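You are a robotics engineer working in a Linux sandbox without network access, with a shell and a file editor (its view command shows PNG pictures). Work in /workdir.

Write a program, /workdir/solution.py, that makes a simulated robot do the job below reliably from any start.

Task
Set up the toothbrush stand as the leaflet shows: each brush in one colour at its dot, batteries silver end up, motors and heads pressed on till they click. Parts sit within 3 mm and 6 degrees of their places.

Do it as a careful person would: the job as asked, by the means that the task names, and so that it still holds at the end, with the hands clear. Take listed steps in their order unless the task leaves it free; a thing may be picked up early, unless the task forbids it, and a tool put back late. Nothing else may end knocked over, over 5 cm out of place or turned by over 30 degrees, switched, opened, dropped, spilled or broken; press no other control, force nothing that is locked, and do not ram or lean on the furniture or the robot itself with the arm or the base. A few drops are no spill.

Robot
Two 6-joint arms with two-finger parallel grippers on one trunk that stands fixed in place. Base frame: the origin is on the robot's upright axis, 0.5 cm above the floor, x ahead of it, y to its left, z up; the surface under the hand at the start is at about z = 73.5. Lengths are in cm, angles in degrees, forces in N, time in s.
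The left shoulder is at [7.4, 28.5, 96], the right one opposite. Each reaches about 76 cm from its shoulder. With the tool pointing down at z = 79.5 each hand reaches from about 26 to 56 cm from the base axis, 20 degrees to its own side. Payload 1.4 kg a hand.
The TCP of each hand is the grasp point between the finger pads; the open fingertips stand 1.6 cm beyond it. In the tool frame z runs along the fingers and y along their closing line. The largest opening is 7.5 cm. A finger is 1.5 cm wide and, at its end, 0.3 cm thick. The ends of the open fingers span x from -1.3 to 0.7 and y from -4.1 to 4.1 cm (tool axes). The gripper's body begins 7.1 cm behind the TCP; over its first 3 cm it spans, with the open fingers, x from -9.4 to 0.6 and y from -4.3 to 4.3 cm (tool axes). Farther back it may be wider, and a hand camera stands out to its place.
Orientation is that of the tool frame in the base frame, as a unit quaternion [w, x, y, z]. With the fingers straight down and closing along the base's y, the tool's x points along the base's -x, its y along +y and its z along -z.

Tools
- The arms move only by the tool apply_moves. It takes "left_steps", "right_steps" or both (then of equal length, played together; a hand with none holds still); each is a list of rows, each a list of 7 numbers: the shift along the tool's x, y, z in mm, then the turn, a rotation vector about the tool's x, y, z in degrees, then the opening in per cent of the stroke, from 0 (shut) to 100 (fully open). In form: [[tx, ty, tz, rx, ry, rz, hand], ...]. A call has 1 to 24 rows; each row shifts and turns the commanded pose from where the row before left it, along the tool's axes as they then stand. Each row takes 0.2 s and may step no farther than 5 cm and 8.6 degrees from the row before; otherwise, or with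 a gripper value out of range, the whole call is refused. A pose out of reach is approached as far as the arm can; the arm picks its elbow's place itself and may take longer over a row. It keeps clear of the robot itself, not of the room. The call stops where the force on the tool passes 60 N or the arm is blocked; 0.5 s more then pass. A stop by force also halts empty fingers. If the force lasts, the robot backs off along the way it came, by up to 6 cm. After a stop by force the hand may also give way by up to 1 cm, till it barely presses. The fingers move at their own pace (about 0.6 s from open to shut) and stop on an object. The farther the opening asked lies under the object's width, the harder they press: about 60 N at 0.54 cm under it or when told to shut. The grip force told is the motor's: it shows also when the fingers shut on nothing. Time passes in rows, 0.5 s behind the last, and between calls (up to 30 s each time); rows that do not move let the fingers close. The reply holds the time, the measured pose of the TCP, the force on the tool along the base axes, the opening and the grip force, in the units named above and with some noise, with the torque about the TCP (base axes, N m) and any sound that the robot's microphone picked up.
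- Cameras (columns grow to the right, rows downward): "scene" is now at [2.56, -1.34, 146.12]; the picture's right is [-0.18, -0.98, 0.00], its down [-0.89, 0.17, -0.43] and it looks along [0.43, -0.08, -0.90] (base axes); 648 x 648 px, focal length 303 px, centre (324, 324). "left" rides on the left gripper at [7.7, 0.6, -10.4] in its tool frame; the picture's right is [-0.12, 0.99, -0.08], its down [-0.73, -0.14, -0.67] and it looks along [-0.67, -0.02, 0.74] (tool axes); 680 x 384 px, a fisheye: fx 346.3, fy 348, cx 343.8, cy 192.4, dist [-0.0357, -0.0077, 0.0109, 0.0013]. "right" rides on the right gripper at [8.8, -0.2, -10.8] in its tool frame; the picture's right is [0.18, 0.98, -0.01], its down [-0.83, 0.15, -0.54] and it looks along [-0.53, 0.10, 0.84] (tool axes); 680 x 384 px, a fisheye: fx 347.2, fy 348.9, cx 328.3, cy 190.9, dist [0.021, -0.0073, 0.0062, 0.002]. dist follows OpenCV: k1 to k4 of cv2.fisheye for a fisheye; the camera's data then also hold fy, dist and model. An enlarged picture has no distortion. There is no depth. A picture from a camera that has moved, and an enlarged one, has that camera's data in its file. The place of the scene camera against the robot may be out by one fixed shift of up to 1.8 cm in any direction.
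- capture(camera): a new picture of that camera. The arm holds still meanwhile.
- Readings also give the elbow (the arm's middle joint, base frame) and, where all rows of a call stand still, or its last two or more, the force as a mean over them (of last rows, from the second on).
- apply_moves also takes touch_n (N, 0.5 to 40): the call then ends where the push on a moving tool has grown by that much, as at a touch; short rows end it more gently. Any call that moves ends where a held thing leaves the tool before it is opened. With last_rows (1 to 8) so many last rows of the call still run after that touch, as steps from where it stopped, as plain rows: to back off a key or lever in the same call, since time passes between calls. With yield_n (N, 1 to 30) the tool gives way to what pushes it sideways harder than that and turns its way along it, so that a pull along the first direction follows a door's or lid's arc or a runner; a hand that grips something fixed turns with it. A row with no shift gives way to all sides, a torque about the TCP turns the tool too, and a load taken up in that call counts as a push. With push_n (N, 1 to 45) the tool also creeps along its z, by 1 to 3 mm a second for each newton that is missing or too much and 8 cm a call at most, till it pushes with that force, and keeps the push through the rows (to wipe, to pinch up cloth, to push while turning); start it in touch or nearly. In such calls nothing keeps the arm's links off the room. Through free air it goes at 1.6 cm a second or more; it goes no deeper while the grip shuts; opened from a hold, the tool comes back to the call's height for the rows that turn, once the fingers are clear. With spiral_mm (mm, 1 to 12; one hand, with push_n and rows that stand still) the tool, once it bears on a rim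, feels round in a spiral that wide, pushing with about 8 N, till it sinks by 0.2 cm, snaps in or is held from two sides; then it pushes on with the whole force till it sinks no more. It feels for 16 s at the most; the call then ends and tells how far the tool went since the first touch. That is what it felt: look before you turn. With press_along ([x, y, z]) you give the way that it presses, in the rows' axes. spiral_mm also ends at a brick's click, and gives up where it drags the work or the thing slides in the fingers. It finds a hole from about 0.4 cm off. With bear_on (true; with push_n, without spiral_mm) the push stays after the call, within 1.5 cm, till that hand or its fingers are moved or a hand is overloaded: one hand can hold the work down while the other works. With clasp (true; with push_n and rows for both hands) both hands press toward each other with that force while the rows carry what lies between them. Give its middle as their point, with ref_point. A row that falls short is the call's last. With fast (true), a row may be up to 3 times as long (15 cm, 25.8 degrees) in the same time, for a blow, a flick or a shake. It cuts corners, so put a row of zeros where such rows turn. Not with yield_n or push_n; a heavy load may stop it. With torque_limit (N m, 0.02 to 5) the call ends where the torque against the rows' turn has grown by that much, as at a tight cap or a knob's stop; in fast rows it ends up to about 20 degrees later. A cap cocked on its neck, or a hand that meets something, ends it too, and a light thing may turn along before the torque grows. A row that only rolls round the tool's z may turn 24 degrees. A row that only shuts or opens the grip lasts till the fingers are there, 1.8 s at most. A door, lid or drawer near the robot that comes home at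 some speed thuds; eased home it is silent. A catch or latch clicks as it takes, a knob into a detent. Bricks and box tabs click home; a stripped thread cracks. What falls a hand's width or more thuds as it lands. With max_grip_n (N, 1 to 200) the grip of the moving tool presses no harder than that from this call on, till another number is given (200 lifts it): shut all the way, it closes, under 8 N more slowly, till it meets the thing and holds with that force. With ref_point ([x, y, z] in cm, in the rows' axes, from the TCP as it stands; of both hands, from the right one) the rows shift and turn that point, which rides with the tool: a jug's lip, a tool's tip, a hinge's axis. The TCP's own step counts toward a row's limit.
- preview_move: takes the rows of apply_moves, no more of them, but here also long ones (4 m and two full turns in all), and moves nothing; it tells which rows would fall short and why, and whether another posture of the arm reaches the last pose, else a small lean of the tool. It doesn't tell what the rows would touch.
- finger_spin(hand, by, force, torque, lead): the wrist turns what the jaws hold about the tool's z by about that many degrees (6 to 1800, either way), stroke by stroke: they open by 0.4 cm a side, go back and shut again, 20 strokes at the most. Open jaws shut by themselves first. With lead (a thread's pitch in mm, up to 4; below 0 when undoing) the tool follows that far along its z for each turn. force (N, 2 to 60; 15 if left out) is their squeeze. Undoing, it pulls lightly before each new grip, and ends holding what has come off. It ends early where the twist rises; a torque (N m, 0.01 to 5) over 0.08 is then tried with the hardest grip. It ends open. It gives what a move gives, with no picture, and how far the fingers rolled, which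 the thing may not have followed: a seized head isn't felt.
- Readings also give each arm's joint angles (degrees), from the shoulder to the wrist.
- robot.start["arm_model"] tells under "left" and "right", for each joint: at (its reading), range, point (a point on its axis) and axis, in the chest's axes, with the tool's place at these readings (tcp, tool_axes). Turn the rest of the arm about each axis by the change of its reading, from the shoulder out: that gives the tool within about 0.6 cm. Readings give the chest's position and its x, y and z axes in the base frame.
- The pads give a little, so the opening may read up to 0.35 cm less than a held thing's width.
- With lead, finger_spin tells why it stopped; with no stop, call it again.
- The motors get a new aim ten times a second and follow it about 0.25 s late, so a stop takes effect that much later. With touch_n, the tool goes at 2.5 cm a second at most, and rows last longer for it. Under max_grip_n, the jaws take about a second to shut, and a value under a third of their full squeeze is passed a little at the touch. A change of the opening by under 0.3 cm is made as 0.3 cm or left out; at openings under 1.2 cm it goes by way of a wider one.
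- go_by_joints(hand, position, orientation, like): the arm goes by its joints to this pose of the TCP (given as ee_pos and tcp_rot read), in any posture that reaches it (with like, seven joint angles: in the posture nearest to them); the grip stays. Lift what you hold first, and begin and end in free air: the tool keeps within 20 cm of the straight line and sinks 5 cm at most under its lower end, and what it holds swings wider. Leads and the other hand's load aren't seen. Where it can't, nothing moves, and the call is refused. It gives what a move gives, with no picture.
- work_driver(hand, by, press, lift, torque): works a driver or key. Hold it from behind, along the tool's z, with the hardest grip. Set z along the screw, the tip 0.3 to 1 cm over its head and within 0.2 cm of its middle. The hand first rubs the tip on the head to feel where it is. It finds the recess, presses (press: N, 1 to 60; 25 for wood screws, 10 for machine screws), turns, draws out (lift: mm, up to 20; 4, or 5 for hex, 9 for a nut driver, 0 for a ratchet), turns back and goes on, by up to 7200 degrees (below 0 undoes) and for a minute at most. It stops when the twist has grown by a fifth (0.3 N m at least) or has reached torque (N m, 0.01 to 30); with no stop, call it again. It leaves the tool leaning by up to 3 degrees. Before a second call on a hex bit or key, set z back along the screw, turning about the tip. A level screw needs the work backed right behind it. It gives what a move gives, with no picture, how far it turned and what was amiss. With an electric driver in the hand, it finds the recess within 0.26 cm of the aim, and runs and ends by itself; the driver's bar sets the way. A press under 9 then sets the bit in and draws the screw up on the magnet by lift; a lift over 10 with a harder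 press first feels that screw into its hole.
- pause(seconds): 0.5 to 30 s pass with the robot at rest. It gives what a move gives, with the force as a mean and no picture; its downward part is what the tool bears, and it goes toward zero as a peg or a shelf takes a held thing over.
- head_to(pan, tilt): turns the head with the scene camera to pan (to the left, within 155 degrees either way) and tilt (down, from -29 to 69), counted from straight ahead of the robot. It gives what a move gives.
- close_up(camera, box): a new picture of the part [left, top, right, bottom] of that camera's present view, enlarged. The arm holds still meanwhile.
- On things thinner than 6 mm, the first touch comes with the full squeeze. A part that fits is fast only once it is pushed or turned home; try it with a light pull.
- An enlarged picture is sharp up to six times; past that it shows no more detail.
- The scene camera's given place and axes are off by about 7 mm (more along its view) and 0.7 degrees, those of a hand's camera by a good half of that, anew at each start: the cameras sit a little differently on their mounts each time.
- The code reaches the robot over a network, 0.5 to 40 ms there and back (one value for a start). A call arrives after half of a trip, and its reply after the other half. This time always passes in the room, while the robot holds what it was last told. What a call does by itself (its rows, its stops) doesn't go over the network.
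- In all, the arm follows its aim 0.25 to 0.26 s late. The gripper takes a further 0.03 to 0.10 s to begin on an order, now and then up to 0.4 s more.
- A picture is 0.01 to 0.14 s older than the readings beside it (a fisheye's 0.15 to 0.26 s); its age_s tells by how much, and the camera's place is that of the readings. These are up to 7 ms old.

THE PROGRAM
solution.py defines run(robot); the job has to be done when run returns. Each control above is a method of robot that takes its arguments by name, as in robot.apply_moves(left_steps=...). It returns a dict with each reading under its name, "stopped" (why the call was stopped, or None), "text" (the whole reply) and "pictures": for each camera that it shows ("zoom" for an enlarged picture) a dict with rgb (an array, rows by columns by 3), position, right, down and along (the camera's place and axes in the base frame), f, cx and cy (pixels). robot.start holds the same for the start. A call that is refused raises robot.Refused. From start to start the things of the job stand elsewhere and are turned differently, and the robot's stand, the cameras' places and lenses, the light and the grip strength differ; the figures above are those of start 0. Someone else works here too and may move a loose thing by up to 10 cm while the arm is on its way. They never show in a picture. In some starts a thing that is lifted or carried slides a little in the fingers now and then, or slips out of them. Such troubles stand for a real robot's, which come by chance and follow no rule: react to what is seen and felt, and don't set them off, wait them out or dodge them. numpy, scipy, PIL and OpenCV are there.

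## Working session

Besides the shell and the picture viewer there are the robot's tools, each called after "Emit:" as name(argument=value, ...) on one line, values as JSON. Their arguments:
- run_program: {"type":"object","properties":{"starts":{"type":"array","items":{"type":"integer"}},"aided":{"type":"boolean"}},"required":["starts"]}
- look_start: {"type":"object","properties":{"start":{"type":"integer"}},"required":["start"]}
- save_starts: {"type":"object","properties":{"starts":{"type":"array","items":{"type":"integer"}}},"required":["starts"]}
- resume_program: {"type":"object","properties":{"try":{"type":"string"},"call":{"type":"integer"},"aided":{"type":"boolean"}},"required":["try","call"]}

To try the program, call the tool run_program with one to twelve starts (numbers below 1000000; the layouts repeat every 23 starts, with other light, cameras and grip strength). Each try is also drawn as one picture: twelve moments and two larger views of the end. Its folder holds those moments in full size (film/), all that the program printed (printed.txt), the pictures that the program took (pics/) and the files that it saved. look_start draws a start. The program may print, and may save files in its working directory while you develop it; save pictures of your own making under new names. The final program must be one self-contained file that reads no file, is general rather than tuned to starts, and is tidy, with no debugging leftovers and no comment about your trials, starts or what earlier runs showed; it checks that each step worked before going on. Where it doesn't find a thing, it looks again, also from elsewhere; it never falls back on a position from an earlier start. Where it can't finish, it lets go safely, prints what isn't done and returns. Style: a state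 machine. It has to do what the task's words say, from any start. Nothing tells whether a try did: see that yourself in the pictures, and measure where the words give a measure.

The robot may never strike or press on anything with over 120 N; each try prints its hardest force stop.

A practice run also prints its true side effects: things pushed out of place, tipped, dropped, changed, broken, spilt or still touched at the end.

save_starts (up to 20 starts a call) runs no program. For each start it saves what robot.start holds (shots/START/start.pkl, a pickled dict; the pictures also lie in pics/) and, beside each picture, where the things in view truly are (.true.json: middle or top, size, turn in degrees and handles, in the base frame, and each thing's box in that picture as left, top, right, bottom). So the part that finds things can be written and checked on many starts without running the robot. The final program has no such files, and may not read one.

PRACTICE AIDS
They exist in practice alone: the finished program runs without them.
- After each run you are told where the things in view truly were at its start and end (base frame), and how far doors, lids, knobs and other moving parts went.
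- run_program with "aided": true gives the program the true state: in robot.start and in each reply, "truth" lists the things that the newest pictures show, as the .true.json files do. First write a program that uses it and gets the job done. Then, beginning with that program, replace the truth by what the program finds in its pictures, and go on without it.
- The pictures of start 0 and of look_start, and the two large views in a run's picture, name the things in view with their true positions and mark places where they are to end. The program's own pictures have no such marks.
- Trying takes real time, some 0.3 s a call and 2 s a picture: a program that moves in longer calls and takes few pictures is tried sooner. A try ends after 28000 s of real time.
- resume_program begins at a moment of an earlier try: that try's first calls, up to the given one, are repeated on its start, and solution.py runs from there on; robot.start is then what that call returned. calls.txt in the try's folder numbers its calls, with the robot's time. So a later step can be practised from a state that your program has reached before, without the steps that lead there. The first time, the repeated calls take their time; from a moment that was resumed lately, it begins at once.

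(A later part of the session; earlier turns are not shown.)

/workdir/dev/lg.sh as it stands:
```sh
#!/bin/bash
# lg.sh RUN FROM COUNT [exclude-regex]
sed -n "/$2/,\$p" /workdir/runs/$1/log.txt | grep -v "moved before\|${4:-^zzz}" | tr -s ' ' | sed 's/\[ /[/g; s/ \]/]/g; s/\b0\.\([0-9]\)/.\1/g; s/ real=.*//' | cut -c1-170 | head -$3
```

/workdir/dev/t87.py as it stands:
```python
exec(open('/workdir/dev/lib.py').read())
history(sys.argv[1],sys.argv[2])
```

```bash
cd /workdir && ls src && wc -l src/*.py && cat src/k_job.py
```

```text
a_base.py
b_vision.py
c_parts.py
d_arm.py
e_space.py
f_see.py
g_find.py
h_plan.py
i_track.py
k_job.py
z_dbg.py
   218 src/a_base.py
   431 src/b_vision.py
   193 src/c_parts.py
   333 src/d_arm.py
   186 src/e_space.py
   147 src/f_see.py
   244 src/g_find.py
   292 src/h_plan.py
   148 src/i_track.py
   630 src/k_job.py
   129 src/z_dbg.py
  2951 total


# ----------------------------------------------------------------- the job

SWEEP = ((38, 9, 97, -58, 15), (40, 8, 101, -30, 22), (40, 8, 96, 60, 20), (28, 18, 101, 0, 5), (30, 30, 98, -10, 3),
         (40, 28, 98, 40, 22), (40, 28, 96, 75, 20), (40, 28, 96, 105, 20), REST)

# Where a part that met the rim is tried next: so far the way that sight is least sure, and so far across.
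FEELING = ((0, 0), (0, 0), (0.1, 0), (-0.1, 0), (0.25, 0), (-0.25, 0), (0.05, 0.1), (-0.05, -0.1))
TWIST = 7               # degrees
OVERSHOOT = 0.28        # the share of a small step that the play in the joints adds to it
MOST_TROUBLES = 30
MOST_LEGS = 20          # with one part
MOST_DARING = 4
HARDEST_PRESS = 54
LIGHT_GRIP = 6          # till a head is lifted; a firm one would wedge it against the holder
HAND_ROOM = 12          # no wall is closer than this to a part as it is laid out


def outlooks(arm, point, reaches, leans, asides=(0,), tilt=28):
    """True postures from which the hand's camera has the point in the open part of its view."""
    course, lean, reach, aside = (g.ravel() for g in np.meshgrid(np.arange(-180, 180, 15), leans, reaches, asides))
    R = leaning(course * DEG, lean * DEG)
    ray = (about(1, -tilt * DEG) @ about(0, aside * DEG))[..., 2]
    T = frame(R, point - (R @ (arm.mount[:3, 3] + reach[:, None] * ray)[..., None])[..., 0])
    q, room = arm.kin.inverse(T)
    return q[(room > 6 * DEG) & (np.abs(q[:, 0]) < 100 * DEG)]


class State(Enum):
    SURVEY = auto()
    CALIBRATE = auto()
    FIND = auto()
    CHOOSE = auto()
    SEARCH = auto()
    APPROACH = auto()
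    GRASP = auto()
    CARRY = auto()
    SET_DOWN = auto()
    ALIGN = auto()
    INSERT = auto()
    TURN = auto()
    PRESS = auto()
    RELEASE = auto()
    CHECK = auto()
    RECOVER = auto()
    INSPECT = auto()
    FINISH = auto()
    DONE = auto()


class Job:
    """The state machine: each state is a method that returns the next state."""

    def __init__(self, robot):
        self.robot, self.state = robot, State.SURVEY
        self.arms = [Arm(robot, side) for side in ("left", "right")]
        self.arms[0].other, self.arms[1].other = self.arms[::-1]
        self.views, self.world, self.leg = [], None, None
        self.troubles = self.inspections = 0
        self.busy = False       # whether a leg is under way
        self.lookers = []       # the working hand, and the other one while it watches

    def run(self):
        while self.state is not State.DONE:
            trace(self)  #DBG
            try:
                self.state = getattr(self, self.state.name.lower())()
            except (Trouble, self.robot.Refused) as trouble:
                print(f"{self.state.name.lower()}: {trouble}")
                log('TROUBLE', trouble)  #DBG
                self.troubles += 1
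                self.state = State.RECOVER if self.troubles < MOST_TROUBLES + 4 else State.FINISH

    # What the states share.

    def travel(self, arm, goals, space=None):
        """Takes an arm to the first of some postures that it finds a free way to. Tells whether there was one."""
        for goal in goals[:6]:
            if np.abs(goal - arm.posture).max() < 1.5 * DEG:
                return True
            path = (space or self.world.space(arm.other)).route(arm, goal)
            if path is not None:
                arm.follow(path, 0.8 if arm.held else 1.0, 3)
                arm.anchor()
                return True
        return False

    def park(self, arm, space=None):
        if not self.travel(arm, [arm.rest], space):
            self.travel(arm.other, [arm.other.rest], space)
            self.travel(arm, [arm.rest], space)

    def hover(self, arm, T, height):
        """Takes an arm to about that height over a pose, with the elbow bent if it can."""
        goals = [self.above(arm, T, h) for h in (height, height + 3, height - 0.7, height - 1.5)]
        goals.sort(key=lambda q: -min(q[2] - arm.kin.bend, 18 * DEG))
        if not self.travel(arm, goals):
            self.park(arm.other)
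            if not self.travel(arm, goals):
                self.leg.part.failures.append(T)
                raise Trouble("there is no free way for the arm")

    def above(self, arm, T, height):
        """The posture as nearly that far above a pose as the arm can rise."""
        q, room = arm.kin.inverse(raised(T, np.linspace(height, 0, 12)))
        return q[np.argmax(room > min(2.5 * DEG, room.max() - 1e-6))]

    def lower_load(self, arm):
        """Takes a held part straight down, as far as there is room."""
        if arm.held:
            q = arm.kin.inverse(raised(arm.pose, -np.arange(0, 40, 0.3)))[0]
            room = self.world.space(arm.other).clearance(arm, q, arm.opening, apply(arm.hold, arm.held.skin()))
            arm.follow(q[:1 + np.argmax(room < 0)], 0.3)

    def let_go(self, arm):
        if arm.held:
            arm.held.state, arm.held = "loose", None
            arm.grip(arm.opening + 1.5)

    def bodies(self, but=None):
        return [self.world.stand, *self.world.standing(but), *self.world.leaflet]

    def sight(self, arm, point, size, reach, but=None):
        """Lets a hand look at a point and take its bearings from the stand, and from the parts on it but one.
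        Returns the view if that showed it."""
        world, view, socket = self.world, arm.look(point, size), but.socket if but else self.leg.socket
        if socket is None:
            view.error = view.error if arm is self.leg.arm else 0.3
            return view
        mounted = [p for p in world.standing(but) if p.state != "loose"]
        others = [p for p in world.parts if p.state != "missing"]
        given = view.pose
        share = track_stand(view, world.stand, mounted, [p for p in others if p not in mounted], reach)
        pushed = arm.model(view.joints, view.slack) @ inv(view.tool) @ world.stand.pose
        moved = norm(difference(pushed, world.stand.pose) * [1, 1, 0, 0, 0, 15]) > 2.5
        if moved and share > 0.68:
            world.move_stand(pushed)
            arm.local = arm.other.local = np.eye(4)
            raise Trouble("the stand has been moved")
        if moved or not share:
            view.pose, view.error = given, 0.3
        bases = [p for p in world.column(socket) if p is not but and p.kind is not BATTERY]
        if bases and reach < 1:
            track_base(view, bases[-1], [world.stand, *others])
        show([view], [world.stand, *mounted], others)  #DBG
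        arm.relocate(view.tool)
        return view if view.error < 0.3 or reach < 1 else None

    def post_watch(self, arm, probes, screens, postures=()):
        """Sends a hand to where it sees some points from another side than the other hand, which goes through postures."""
        space, point = self.world.space(arm.other), probes.mean(0)
        for posture in postures:
            space.arm(arm.other, posture)
        T = arm.other.kin.forward(postures[0]) if postures else arm.other.pose
        q = outlooks(arm, point, (24, 32, 42, 54, 68), range(-10, 71, 16), (-25, 0, 25))
        q = q[space.clearance(arm, q, arm.gap) > 2.5]
        lines = (arm.kin.forward(q) @ arm.mount)[:, :3, 3] - point
        away, screens = np.linalg.norm(lines, axis=1), [arm.other.body(T), *screens]
        seen = np.mean([cast(screens, probe, unit(point + lines - probe))[0] > away for probe in probes], axis=0)
        across = np.abs(np.cross(unit(lines), unit((point - (T @ arm.other.mount)[:3, 3]) * [1, 1, 0]))[:, 2])
        merit = seen ** 2 * (across + 0.2) / (1 + away / 80) - 0.03 * np.abs(q - arm.posture).sum(1)
        merit += 0.3 * bool(self.leg.pecks) * np.minimum(np.abs(q - arm.posture).sum(1), 1)
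        if self.travel(arm, q[np.argsort(-merit)], space) and self.sight(arm, point - 3 * UP, 30, 1.5):
            self.lookers.append(arm)
        if len(q): i = merit.argmax(); log('watch', len(self.lookers), seen[i], across[i], away[i])  #DBG

    def widest_gap(self, arm, T, width):
        """The opening that leaves the fingers the most room, on their way down to a pose, from all things."""
        space = self.world.space(arm.other, but=self.leg.part)
        q = np.array([self.above(arm, T, h) for h in (0, 1.5, 3, HOVER)])
        gaps = np.minimum(width + np.arange(0.8, 3.3, 0.4), FULL_OPENING)
        rooms = []
        for gap in gaps:
            solids, floor = space.clearances(arm, q, gap)
            rooms.append(min((gap - width) / 2, solids.min() + 0.05 * gap, 3 * floor.min() + 0.4) + 0.01 * gap)
        return gaps[np.argmax(rooms)]

    def home_pose(self):
        return frame(self.leg.goal[:3, :3], self.world.home(self.leg.part, self.leg.socket)[:3, 3])

    def mouth(self):
        return self.home_pose()[:3, 3] + self.leg.part.scale * self.leg.part.kind.entry * UP

    def can_press(self, T):
        return self.leg.part.kind.tight and wrist_lever(self.leg.arm, T, self.leg.goal[:3, 3]) < LONGEST_LEVER

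    def watch_held(self):
        """Sees how the part sits in the fingers, together with its place if that is on the stand."""
        leg = self.leg
        arm, part = leg.arm, leg.part
        views = [self.sight(a, part.point(0.25 * part.kind.length * UP), max(part.kind.length + 4, 11), 0.3) for a in self.lookers]
        if arm.opening < 0.3 or not track_held(views, leg.pinch, self.bodies(part)):
            raise Trouble(f"the {part} isn't in the fingers as it should be")
< truncated lines 249-406 >
...goal[:3, 3])  #DBG
        return State.CARRY if held else State.APPROACH

    def search(self):
        """Looks for the missing things: where they were last seen, and then all over the table."""
        world, views, chance = self.world, [], np.random.default_rng(self.troubles)
        missing = [p for p in world.parts if p.state == "missing"]
        last = [world.stand.pose[:2, 3]] * 2 * world.stand_lost + [p.middle[:2] for p in missing if p.pose is not None]
        grid = [np.array(spot) + chance.uniform(-5, 5, 2) for spot in itertools.product((20, 42, 64), range(-50, 51, 25))]
        grid.sort(key=lambda spot: min(norm(spot - p) for p in last or [world.stand.pose[:2, 3]]))
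        for part in missing:
            part.sought += 1
        spots = 2 * last + grid
        while spots and len(views) < 30:
            point = np.r_[spots.pop(0), world.table]
            arm = self.arms[int(point[1] < 0)]
            arm = arm.other if arm.held else arm
            self.park(arm.other)
            space = world.space(arm.other)
            q = outlooks(arm, point, (30, 36, 44, 54), range(-20, 45, 12), (-20, 0, 20), 32)
            solids, floor = space.clearances(arm, q, FULL_OPENING)
            lines = (arm.kin.forward(q) @ arm.mount)[:, :3, 3] - point
            novelty = np.linalg.norm(lines[:, None] + point - [point, *(v.eye for v in views)], axis=2).min(1)
            merit = (np.minimum(novelty, 18) + 15 * unit(lines)[:, 2] - 0.3 * np.linalg.norm(lines, axis=1)
                     + chance.uniform(0, 2 * max([p.sought for p in missing] + [1]), len(q)))
            order = [i for i in np.argsort(-merit) if solids[i] > 2.5 and floor[i] > TALLEST + 1]
            if self.travel(arm, q[order], space):
                arm.grip(FULL_OPENING)
                arm.local = np.eye(4)
                views.append(arm.look(point))
                if world.stand_lost:
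                    world.refind_stand(views[-1])
                if len(views) > 1:
                    self.count_parts(views)
                    hints = [p.middle for p in missing if p.state == "missing" and p.pose is not None]
                    spots[:0] = [hint[:2] for hint in hints if not looked_over(views, hint)][:1]
            if not world.stand_lost and all(p.state != "missing" for p in missing):
                break
        world.stand_lost = False
        return State.CHOOSE

    def approach(self):
        """Takes the hand over the part, and sees that it is still there."""
        leg = self.leg
        arm, part, before = leg.arm, leg.part, leg.part.pose
        self.park(arm.other)
        self.lookers = [arm]
        if part.state == "loose":
            arm.local = np.eye(4)
        arm.gap = self.widest_gap(arm, leg.start, leg.span)
        self.hover(arm, leg.start, HOVER + 2)
        if part.state == "placed":
            self.sight(arm, part.pose[:3, 3], 24, 1.0)
            if part.clicked and self.judge(part, 3.5 * DEG) != "placed":
                return State.CHOOSE
        elif not track_loose(arm.look(part.middle, part.kind.length + 6), part, self.bodies(part)):
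            raise part.lost()
        moved = difference(part.pose, before)
        return State.CHOOSE if norm(moved[:3]) > 1.2 or norm(moved[3:]) > 12 * DEG else State.GRASP

    def grasp(self):
        """Lowers the open fingers around the part, centres them by sight and shuts them."""
        leg = self.leg
        arm, part = leg.arm, leg.part
        grip = apply(leg.grasp, leg.pinch)
        arm.gap = self.widest_gap(arm, leg.start, leg.span)
        arm.follow([self.above(arm, leg.start, h) for h in (HOVER, 3.5, 2, 0.7)], 0.35, 3)
        for attempt in range(4):
            arm.poise(leg.pinch, apply(part.pose, grip), 0.12)
            arm.dip(leg.pinch, apply(part.pose, grip), 0.25)
            if part.state == "placed":
                self.sight(arm, part.middle, part.kind.length + 4, 0.4)
            elif not track_loose(arm.look(part.middle, part.kind.length + 4), part, self.bodies(part), 0.9):
                raise part.lost()
            miss = apply(inv(arm.pose) @ part.pose, grip) - leg.pinch
            log('grasp miss', miss, 'gap', arm.gap)  #DBG
            if np.abs(miss).max() < 0.28 + 0.05 * attempt:
                break
        else:
            raise Trouble(f"the fingers don't get around the {part}")
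        arm.poise(leg.pinch, apply(part.pose, grip), 0.1)
        arm.grip(leg.span + 0.6)
        arm.grip(0, LIGHT_GRIP if part.kind is HEAD else part.kind.squeeze)
        log('closed', arm.opening, leg.width, arm.reply[arm.side + '_grip_force'])  #DBG
        if not max(leg.width - 0.7, 0.15) < arm.opening < leg.width + 0.35:
            raise Trouble(f"the fingers didn't get the {part}")
        planned, seen = inv(leg.grasp), inv(arm.pose) @ part.pose
        R = turn_onto(planned[:3, 2], seen[:3, 2] * [1, 0, 1]) @ planned[:3, :3]
        arm.held, arm.hold = part, frame(R, apply(seen, grip) * [1, 0, 1] - R @ grip)
        arm.heard -= CLICKS
        if part.state == "loose":
            part.state = "held"
            arm.follow([self.above(arm, arm.pose, h) for h in (1.5, 3)], 0.5, 0)
        if part.kind is HEAD:
            arm.grip(0, part.kind.squeeze)
            log('squeezed', arm.opening, arm.reply[arm.side + '_grip_force'])  #DBG
        return State.CARRY if part.state == "held" else State.TURN

    def carry(self):
        """Takes the part over its place, and sees how it sits in the fingers."""
        leg = self.leg
        arm, part, before = leg.arm, leg.part, leg.arm.hold
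        self.lookers = [arm]
        if not leg.pecks:
            self.park(arm.other)
        self.hover(arm, leg.goal @ inv(arm.hold), 3.0 if leg.socket is None else part.kind.entry - part.kind.drop + 3.0)
        if leg.socket is None:
            arm.local = arm.other.local = np.eye(4)
        elif not self.sight(arm, leg.goal[:3, 3], 30, 1.2):
            self.world.stand_lost = True
            raise Trouble("the stand isn't where it was")
        postures = [self.above(arm, leg.goal @ inv(arm.hold), height) for height in (0, HOVER + 3)]
        if leg.socket is not None and self.can_press(leg.goal @ inv(arm.hold)):
            postures += [postures[0] + force * arm.give(postures[0], leg.goal[:3, 3]) for force in (30, 60)]
        point = leg.goal[:3, 3] + 3 * UP if leg.socket is None else self.mouth()
        self.post_watch(arm.other, point + corners(1.2, 1.2, 1.6) + 0.1 * UP,
                        [b for b in self.bodies() if b not in self.world.column(leg.socket)], postures)
        self.watch_held()
        slip = difference(arm.hold, before)
        fold = arm.joints_for(frame(leg.goal[:3, :3], point) @ inv(arm.hold))[2] - arm.kin.bend
        if norm(slip[3:]) > 8 * DEG or norm(slip[:3]) > 0.15 and fold < 16 * DEG and leg.socket is not None:
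            return State.CHOOSE
        return State.SET_DOWN if leg.socket is None else State.ALIGN

    def set_down(self):
        arm = self.leg.arm
        arm.line(shifted(self.leg.goal, 1.5 * UP) @ inv(arm.hold), 0.5, 0)
        arm.line(shifted(self.leg.goal, -0.8 * UP) @ inv(arm.hold), 0.15)
        log('set down', difference(arm.held.pose, self.leg.goal) / np.repeat([1, DEG], 3))  #DBG
        return State.RELEASE

    def align(self):
        """Poises the part's foot just over the mouth of its place, by sight."""
        leg = self.leg
        arm, mouth = leg.arm, self.mouth()
        q = arm.kin.inverse(frame(leg.goal[:3, :3], mouth) @ inv(arm.hold))[0]
        q[1] += 0.8 / arm.kin.jacobian(q, mouth)[2, 1]
        arm.line(arm.kin.forward(q), 0.25, 3)
        away = leg.unsure * np.sign(leg.unsure @ [1, 0.1, 0])
        feel = np.dot(FEELING[leg.pecks], [away, np.cross(UP, away)])
        miss = np.zeros(2)
        for attempt in range(5):
            if leg.part.pose[2, 3] < mouth[2] + 0.3:
                arm.dip(arm.hold[:3, 3], mouth + 0.7 * UP, 0.3)
            arm.poise(arm.hold[:3, 3], mouth + feel + np.r_[OVERSHOOT * miss, 0], 0.04)
            self.watch_held()
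            miss = arm.landing(arm.hold[:3, 3], mouth + feel)[1]
            log('poised', miss, leg.part.pose[2, 3] - mouth[2], 'tilt', leg.part.axis[:2] / DEG)  #DBG
            if norm(miss) < 0.055 + 0.015 * attempt:
                break
        return State.INSERT if norm(miss) < 0.3 else self.try_anew(State.CARRY)

    def insert(self):
        """Lowers the part into its place, or lifts it again if it meets the rim."""
        leg = self.leg
        arm, part, kind = leg.arm, leg.part, leg.part.kind
        for _ in range(3):
            free = arm.dip(arm.hold[:3, 3], self.mouth() - min(0.7, kind.entry - kind.tight + 0.15) * UP, 0.25)
            self.watch_held()
            off = part.pose[:3, 3] - self.mouth()
            log('seen at', off, free)  #DBG
            if off[2] < -0.22 or not free:
                break
        if off[2] > -0.22 or norm(off[:2]) > 0.5:
            arm.dip(arm.hold[:3, 3], self.mouth() + 0.7 * UP, 0.3)
            return self.try_anew(State.CARRY if leg.pecks % 3 == 1 or norm(off[:2]) > 0.5 else State.ALIGN)
        end = shifted(self.home_pose(), (part.scale * kind.drop or kind.tight - 0.45) * UP)
        if part.pose[2, 3] > end[2, 3] + (0.2 if free else 0.7):
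            arm.line(end @ inv(arm.hold), 0.15)
        log('sunk', part.pose[:3, 3] - self.home_pose()[:3, 3], 'tilt', part.axis[:2] / DEG, arm.force)  #DBG
        return State.PRESS if self.can_press(arm.pose) else State.RELEASE

    def turn(self):
        """Turns a part that is at its place until it faces as the leaflet shows."""
        arm, part = self.leg.arm, self.leg.part
        for _ in range(3 if part.kind.period else 0):
            self.watch_held()
            spin = self.world.off_home(part)[5]
            log('spin', spin / DEG)  #DBG
            if abs(spin) < 2 * DEG:
                break
            arm.line(nudged(part.pose, np.r_[0, 0, 0, -spin * UP]) @ inv(arm.hold), 0.3, 3)
        return State.PRESS if part.kind.tight and not part.clicked else State.RELEASE

    def press(self):
        """Presses the part straight down, harder and harder, till it clicks."""
        arm, part = self.leg.arm, self.leg.part
        part.state, part.socket, per_newton = "placed", self.leg.socket, arm.give(arm.posture, part.pose[:3, 3])
        rest, start = arm.joints + arm.lead(per_newton) * [0, 1, 1, 0, 0, 0], part.pose
        for force in range(4, HARDEST_PRESS + 12, 4):
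            arm.play([rest + f * per_newton for f in (force - 2, force)], 1)
            gone = part.pose[:3, 3] - start[:3, 3]
            log('press', force, difference(part.pose, start) / np.repeat([1, DEG], 3), arm.force, arm.opening)  #DBG
            if arm.heard_click or arm.force[2] > HARDEST_PRESS - 2 or norm(gone) > part.kind.tight + 1.5 + 0.03 * force:
                break
        part.presses += 1
        return State.RELEASE

    def release(self):
        """Eases the arm, opens the fingers and lifts them clear."""
        leg = self.leg
        arm, part, strain = leg.arm, leg.part, leg.arm.strain
        part.clicked, arm.held = part.clicked or arm.heard_click, None
        part.state, part.socket = "loose" if leg.socket is None else "placed", leg.socket
        for share in (0.25, 0) if np.abs(strain).max() > 4 * DEG else (0,):
            arm.play([arm.joints + s * arm.strain for s in np.linspace(1, share, 5)[1:]], 1)
        if leg.socket is None:
            arm.grip(leg.width + 0.4)   # a part that wobbles comes to rest between the fingers
        arm.grip(self.widest_gap(arm, arm.pose, leg.width))
        arm.follow([self.above(arm, arm.pose, h) for h in np.linspace(1, HOVER + 1, 5)], 0.4, 3)
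        return State.CHECK

    def check(self):
        """Sees where the part has come to rest."""
        leg = self.leg
        arm, part = leg.arm, leg.part
        if leg.socket is None:
            part.pose = shifted(leg.goal, (part.pose - leg.goal)[:3, 3] * [1, 1, 0])
            if not track_loose(arm.look(part.middle, part.kind.length + 6), part, self.bodies(part)):
                raise part.lost()
            return State.CHOOSE
        self.judge(part, 3.5 * DEG)
        if part.state == "loose" or part.state == "placed" and (part.presses or not part.kind.tight):
            raise Trouble(f"the {part} isn't home yet")
        self.world.walls.daring = 0
        return State.CHOOSE

    def recover(self):
        """Frees the hands after a trouble, and notes what was being tried."""
        for arm in self.arms:
            if self.world and "blocked" in (arm.reply.get("stopped") or ""):
                centres, radii = arm.balls(arm.posture[None], arm.opening)
                self.world.walls.narrow(centres[0], radii)
            if arm.adrift:
                arm.anchor()
        if self.world is None:
            return State.SURVEY if self.troubles < 5 else State.FINISH
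        if self.busy:
            leg = self.leg
            arm, part = leg.arm, leg.part
            part.failures.append(arm.pose)
            arm.play([], 5)
            dropped = arm.held and arm.opening < 0.15 + 0.3 * leg.width
            over_place = leg.socket is not None and norm((part.pose - leg.goal)[:2, 3]) < 2
            if arm.held and (part.state == "placed" or dropped and over_place):
                return State.RELEASE
            if dropped:
                part.lost()
            if part.state != "held" and (arm.held or not arm.gap):
                arm.held = None
                arm.grip(arm.opening + 1.5)
            arm.follow([self.above(arm, arm.pose, h) for h in (1.5, 3, HOVER)], 0.4)
            arm.anchor()
        return State.CHOOSE

    def inspect(self):
        """Looks once more at the parts on top, since work on one may have upset its neighbour."""
        parts = [p for p in self.world.parts if p.kind in (HEAD, TUBE, BEAKER)]
        self.inspections, self.lookers = self.inspections + 1, []
        self.park(self.leg.arm)
        for arm in (self.leg.arm.other, self.leg.arm):
            self.post_watch(arm, np.array([p.point((p.kind.length + 0.3) * UP) for p in parts]), self.bodies())
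        for part in parts if self.lookers else ():
            self.judge(part, 4.5 * DEG)
        return State.FINISH if self.inspections > 2 or all(p.state == "home" for p in parts) else State.CHOOSE

    def finish(self):
        """Lets go of anything that is still held, takes the hands away and reports."""
        for step, arm in itertools.product((self.lower_load, self.let_go, self.park), self.arms if self.world else ()):
            with contextlib.suppress(Trouble, self.robot.Refused):
                step(arm)
        left = [str(p) for p in self.world.parts if p.state != "home"] if self.world else ["everything"]
        print("Not done: " + ", ".join(left) if left else "The stand is set up.")
        return State.DONE


def run(robot):
    return debug_run(robot)  #DBG
    Job(robot).run()
```

```bash
cd /workdir && sed -n 185,350p src/k_job.py
```

```text
    def can_press(self, T):
        return self.leg.part.kind.tight and wrist_lever(self.leg.arm, T, self.leg.goal[:3, 3]) < LONGEST_LEVER

    def watch_held(self):
        """Sees how the part sits in the fingers, together with its place if that is on the stand."""
        leg = self.leg
        arm, part = leg.arm, leg.part
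        views = [self.sight(a, part.point(0.25 * part.kind.length * UP), max(part.kind.length + 4, 11), 0.3) for a in self.lookers]
        if arm.opening < 0.3 or not track_held(views, leg.pinch, self.bodies(part)):
            raise Trouble(f"the {part} isn't in the fingers as it should be")
        spread = np.linalg.inv(sum(trust(view, part.pose[:3, 3]) for view in views))
        leg.unsure = np.r_[np.linalg.eigh(spread[:2, :2])[1][:, 1], 0]

    def try_anew(self, state):
        """Counts a try at getting the part in. A round part gets a twist, to the side where there is more room."""
        leg, arm = self.leg, self.leg.arm
        leg.pecks += 1
        if leg.pecks == len(FEELING):
            raise Trouble(f"the {leg.part} doesn't go in")
        if not leg.part.kind.period:
            goals = leg.goal @ frame(about(2, np.radians([TWIST, -TWIST])))
            q, room = arm.kin.inverse(goals @ inv(arm.hold))
            room = np.minimum(room / (8 * DEG), self.world.space(arm.other).clearance(arm, q, arm.opening + 1))
            leg.goal = goals[room.argmax()] if room.max() > 0.2 else leg.goal
            log('twist', room)  #DBG
        return state

    def judge(self, part, spin):
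        """Sets and returns the state of a part at its place by what the hands see; it may be turned by spin."""
        world, kind, home = self.world, part.kind, self.world.home(part, part.socket)
        views = [self.sight(arm, apply(home, 0.4 * kind.length * UP), kind.length + 9, 0.6, part) for arm in self.lookers]
        share = track_placed(views, part, home, self.bodies(part))
        off = world.off_home(part)
        askew = norm(off[3:5]) > 7 * DEG or off[2] > kind.tight + 0.6
        if (part.clicked or part.state == "home") and (share < 0.6 or askew and part.clicked):
            part.state, part.pose = "home", home
        elif share < 0.5:
            raise part.lost()
        elif askew:
            part.state, part.socket = "loose", None
        elif abs(off[5]) > spin or kind.tight and not part.clicked and (part.presses < 2 or off[2] > 0.15):
            part.state = "placed"
        else:
            part.state, part.pose = "home", home
        return part.state

    def plan(self, part):
        """The next leg for a part, or None."""
        if part.state == "missing" or part.legs >= MOST_LEGS or self.troubles >= MOST_TROUBLES:
            return None
        planner = Planner(self.world, part, self.arms, self.leg)
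        return planner.amend() if part.state == "placed" else planner.homeward()

    def clear_way(self, part):
        """A leg that takes away a neighbour which keeps the hands from a part, or None."""
        loose = [p for p in self.world.standing(part) if p.state == "loose"] if part.state == "loose" else []
        for neighbour in sorted(loose, key=lambda p: norm(p.middle - part.middle))[:3]:
            neighbour.state = "missing"
            helps = self.plan(part)
            neighbour.state = "loose"
            leg = helps and Planner(self.world, neighbour, self.arms, self.leg).aside(part.middle)
            if leg:
                return leg
        return None

    def count_parts(self, views):
        world = self.world
        wanted = [p for p in world.parts if p.state == "missing"]
        census(views, wanted, world.standing(), world.stand, world.leaflet, [arm.kin.base for arm in self.arms])
        world.holder += [p.middle for p in wanted if p.kind is HEAD and p.state == "loose" and p.upright]
        if not self.leg:    # the parts are still as they were laid out
            marks = np.array([*(p.middle for p in world.standing()), *world.stand.point(corners(30, 9.5, 0))])
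            world.marks = marks[:, :2]
            world.walls.widen(marks, HAND_ROOM)

    def swept_walls(self, turns):
        """The walls as far as the survey has shown them to be away."""
        walls = Walls(turns)
        for arm, spot in itertools.product(self.arms, SWEEP):
            centres, radii = arm.balls(arm.side_posture(*spot)[None], FULL_OPENING)
            walls.widen(centres[0], radii + FAR)
        return walls

    # The states.

    def survey(self):
        """Each hand in turn photographs its half of the table from a safe height."""
        self.views = []
        for arm in self.arms:
            arm.follow([arm.rest])
            arm.anchor()
        for arm in self.arms:
            for spot in SWEEP:
                arm.follow([arm.side_posture(*spot)], still=3)
                self.views.append(arm.look())
            fix_mount(arm, self.views[-len(SWEEP):])
        return State.CALIBRATE

    def calibrate(self):
        """Finds the stand, and learns from views of it how far each arm is from where it reads."""
        stand = max((find_stand(v) for v in self.views), key=lambda found: found[0])[1]
        if stand is None:
            raise Trouble("the stand isn't to be seen")
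        calibration = Calibration(self.arms, stand)
        for reach in (45, 20):
            calibration.sightings.clear()
            for view in self.views:
                view.remodel()
                calibration.add(view, reach)
            calibration.solve()
        walls = self.swept_walls(np.arange(-45, 46, 15) * DEG)
        for arm in self.arms:
            space = Space(TABLE + 15, walls, arm.other)
            q = outlooks(arm, stand.point(3 * UP), (26, 32, 38, 46, 56), range(-20, 56, 12), (-25, 0, 25))
            q = q[space.clearance(arm, q, FULL_OPENING) > 2.5]
            for _ in range(3):
                used = [s[1] for s in calibration.sightings if s[0] is arm] + [arm.joints]
                novelty = np.linalg.norm((q[:, None] - used) * [2, 1.5, 1, 1, 1, 0.6], axis=2).min(1)
                with contextlib.suppress(Trouble):
                    if self.travel(arm, q[np.argsort(-novelty)], space):
                        calibration.add(arm.look(stand.point(3 * UP), 36), 30)
            self.park(arm, space)
        calibration.solve()
        self.world = World(stand, walls)
        return State.FIND

    def find(self):
        """Finds the leaflet and the parts in the pictures of the survey."""
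        world = self.world
        for view in self.views:
            view.remodel()
        world.leaflet = find_leaflet(self.views, world.stand)
        for sheet in world.leaflet:     # it stands about square to the room
            world.walls = self.swept_walls(bearing(sheet.pose[:3, 0]) + np.radians([-14, 0, 14]))
            world.walls.widen(sheet.point(corners(0, 1, LEAFLET_SLANT)), FAR)
        self.count_parts(self.views)
        checkpoint(self, True)  #DBG
        self.views = []
        return State.CHOOSE

    def choose(self):
        """Plans the next leg, in the leaflet's order."""
        self.busy, parts = False, self.world.parts
        held = next((p for p in parts if p.state == "held"), None)
        for arm in self.arms:
            if "pop" in arm.heard and not held:
                arm.heard.remove("pop")
                self.world.doubt_clicks()
        todo = next(filter(None, ([p for p in parts if p.kind in step and p.state != "home"] for step in STEPS)), [])
        todo.sort(key=lambda p: (len(p.failures) // 2, not (self.leg and p is self.leg.part)))
        if self.world.stand_lost:
            return State.SEARCH
        if held:
            leg = self.leg.pecks < len(FEELING) and self.plan(held) or Planner(self.world, held, self.arms, self.leg).aside()
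        elif not todo:
            return State.INSPECT
        elif any(p.state == "missing" and not p.sought for p in parts):
            return State.SEARCH
        else:
            leg = next(filter(None, itertools.chain(map(self.plan, todo), map(self.clear_way, todo))), None)
        if not leg and any(p.state == "missing" and p.sought < 3 for p in todo):
            return State.SEARCH
        if not leg:
            self.world.walls.daring += 1
            return State.CHOOSE if self.world.walls.daring <= MOST_DARING else State.FINISH
        self.leg, self.busy = leg, True
```

```bash
cd /workdir && python3 dev/t87.py 034_start81 tube | cut -c1-200 | head -40; dev/lg.sh 034_start81 'leg.*tube' 40 | cut -c1-220
```

```text
0 teal toothpaste tube [56.1, 43.5, 78.7] 2.0 0 [73.1, 84.4]
802 teal toothpaste tube [56.1, 43.3, 78.7] 3.0 2 [73.0, 84.4]
806 teal toothpaste tube [56.1, 43.5, 78.7] 3.0 1 [73.0, 84.4]
814 teal toothpaste tube [56.1, 43.2, 78.7] 4.0 3 [72.9, 84.5]
815 teal toothpaste tube [56.0, 42.8, 78.7] 6.0 7 [72.8, 84.6]
819 teal toothpaste tube [56.2, 42.8, 78.8] 5.0 7 [72.9, 84.6]
822 teal toothpaste tube [56.4, 42.9, 78.8] 4.0 6 [72.9, 84.6]
826 teal toothpaste tube [55.9, 36.4, 74.7] 25.0 88 [71.7, 77.7]
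982 teal toothpaste tube [56.2, 36.4, 74.6] 23.0 89 [71.8, 77.5]
991 teal toothpaste tube [55.9, 36.4, 76.4] 20.0 90 [73.7, 79.1]
992 teal toothpaste tube [29.3, 41.6, 77.0] 139.0 92 [74.1, 79.9]
993 teal toothpaste tube [24.0, 40.6, 77.2] 171.0 90 [74.4, 80.0]
1000 teal toothpaste tube [24.2, 40.8, 75.9] 171.0 89 [73.0, 78.7]
1001 teal toothpaste tube [23.9, 40.6, 74.6] 171.0 89 [71.7, 77.5]
1003 teal toothpaste tube [23.6, 40.8, 74.5] 169.0 91 [71.8, 77.3]
1004 teal toothpaste tube [22.9, 41.1, 74.0] 167.0 100 [71.5, 76.6]
1025 teal toothpaste tube [24.0, 41.3, 76.9] 167.0 99 [74.4, 79.4]
1026 teal toothpaste tube [37.1, 11.4, 97.0] 75.0 76 [93.7, 100.3]
1027 teal toothpaste tube [29.4, 4.2, 77.8] 49.0 99 [75.3, 80.3]
1034 teal toothpaste tube [29.5, 4.4, 76.4] 47.0 98 [73.9, 78.8]
1035 teal toothpaste tube [29.4, 4.5, 74.1] 47.0 98 [71.6, 76.6]
1059 teal toothpaste tube [29.2, 4.3, 76.0] 47.0 100 [73.4, 78.6]
1060 teal toothpaste tube [39.8, 10.1, 95.8] 113.0 5 [90.0, 101.6]
1061 teal toothpaste tube [40.0, 9.5, 84.1] 112.0 2 [78.4, 89.8]
1069 teal toothpaste tube [40.1, 10.0, 82.1] 114.0 1 [76.4, 87.8]
1070 teal toothpaste tube [40.4, 9.8, 82.4] 113.0 1 [76.7, 88.1]
1071 teal toothpaste tube [40.6, 9.8, 82.7] 112.0 1 [77.0, 88.4]
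1072 teal toothpaste tube [40.6, 10.1, 82.8] 112.0 1 [77.1, 88.5]
1078 teal toothpaste tube [40.4, 10.2, 82.7] 113.0 1 [77.0, 88.4]
1080 teal toothpaste tube [40.5, 10.0, 82.6] 113.0 1 [77.0, 88.3]
1084 teal toothpaste tube [40.4, 9.8, 81.5] 113.0 1 [75.8, 87.2]
1085 teal toothpaste tube [40.3, 9.9, 81.0] 113.0 1 [75.3, 86.7]
1088 teal toothpaste tube [40.4, 10.0, 80.3] 117.0 0 [74.6, 86.0]
1127 teal toothpaste tube [40.5, 10.2, 80.3] 115.0 2 [74.6, 86.1]
1130 teal toothpaste tube [40.3, 10.1, 80.3] 115.0 0 [74.6, 86.0]
[786] leg tube left cost 6.91 g -15.00 .70 skew .00 4 [40.34 10.17 74.83]
[786] == APPROACH tube t=1206
[786] tight route 2 2 [3.45 .86] [17, 11]
[792] loose tube .82 .86 [-.23 -.06 -.05 .2 -.61 -15.6]
[792] == CHOOSE tube t=1231
[792] leg tube left cost 5.97 g -10.00 .70 skew .00 4 [40.34 10.17 74.83]
[792] == APPROACH tube t=1231
[795] loose tube .88 .92 [.08 -.32 .01 -.16 -0. -.61]
[795] == GRASP tube t=1235
[799] poise 3 [3, 4] [-.03 -.11] 1.44 fold 45.70
[800] dipped [.4 -.13 1.3] 3.02 [.35 .12 -0.]
[801] dipped [.45 -.62 1.18] 3.73 [.79 -.71 .7]
[802] dipped [.47 -1.38 1.18] 4.04 [1.05 -1.23 1.49]
[803] loose tube .94 .85 [-.12 -.05 -.03 .26 .74 9.56]
[803] grasp miss [-1.68 -.25 .76] gap 6.36
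[811] poise 7 [3, 4] [.07 -.57] 1.40 fold 42.95
[812] dipped [.54 -.66 1.34] 2.86 [.47 -.25 .36]
[813] dipped [.51 -1.22 1.26] 3.86 [.56 -.34 .63]
[814] dipped [.49 -2.02 1.16] 4.34 [.98 -.73 1.08]
[815] dipped [.19 -3.21 1.13] 4.54 [1.17 -.62 2.]
[816] loose tube .86 .65 [-0. .06 -.36 .19 -.41 -31.29]
[816] grasp miss [-3.17 -1.69 .12] gap 6.36
[824] poise 7 [3, 4] [.46 -3.05] 2.12 fold 40.05
[825] dipped [.98 -3.34 1.98] 3.50 [.69 -.01 .69]
[826] dipped [-.05 -4.14 -1.01] 1.93 [3.9 .01 .02]
[827] dipped [-.02 -4.14 -.86] -1.85 [-.28 -.01 .08]
[828] dipped [.04 -4.15 -.7] -2.73 [-.16 -.05 .08]
[829] loose tube .00 .31 [.18 -.35 .01 -.04 .05 -11.45]
[829] TROUBLE the tube isn't where it was
[829] == RECOVER tube t=1276
[832] == CHOOSE tube t=1281
[832] == SEARCH tube t=1281
[835] creep 7.50 [-.03 -.31 .34 -.27 -.39 .01] [-.46 -1.66 .66 -.58 -.69 .53]
[873] tight route 2 2 [.82 3.45] [11, 17]
[876] creep 7.50 [-.01 .06 -.11 .22 -.1 -0.] [.46 1.25 -1.14 .83 -.81 .96]
[905] == CHOOSE tube t=1389
[905] leg beaker left cost .75 g 5.00 .30 skew .00 3 [31.38 31.35 74.83]
[905] == APPROACH beaker t=1389
[905] tight route 2 2 [1.33 .86] [17, 11]
[911] loose beaker .98 .89 [-.01 .25 .19 1.16 -1.23 1.07]
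```

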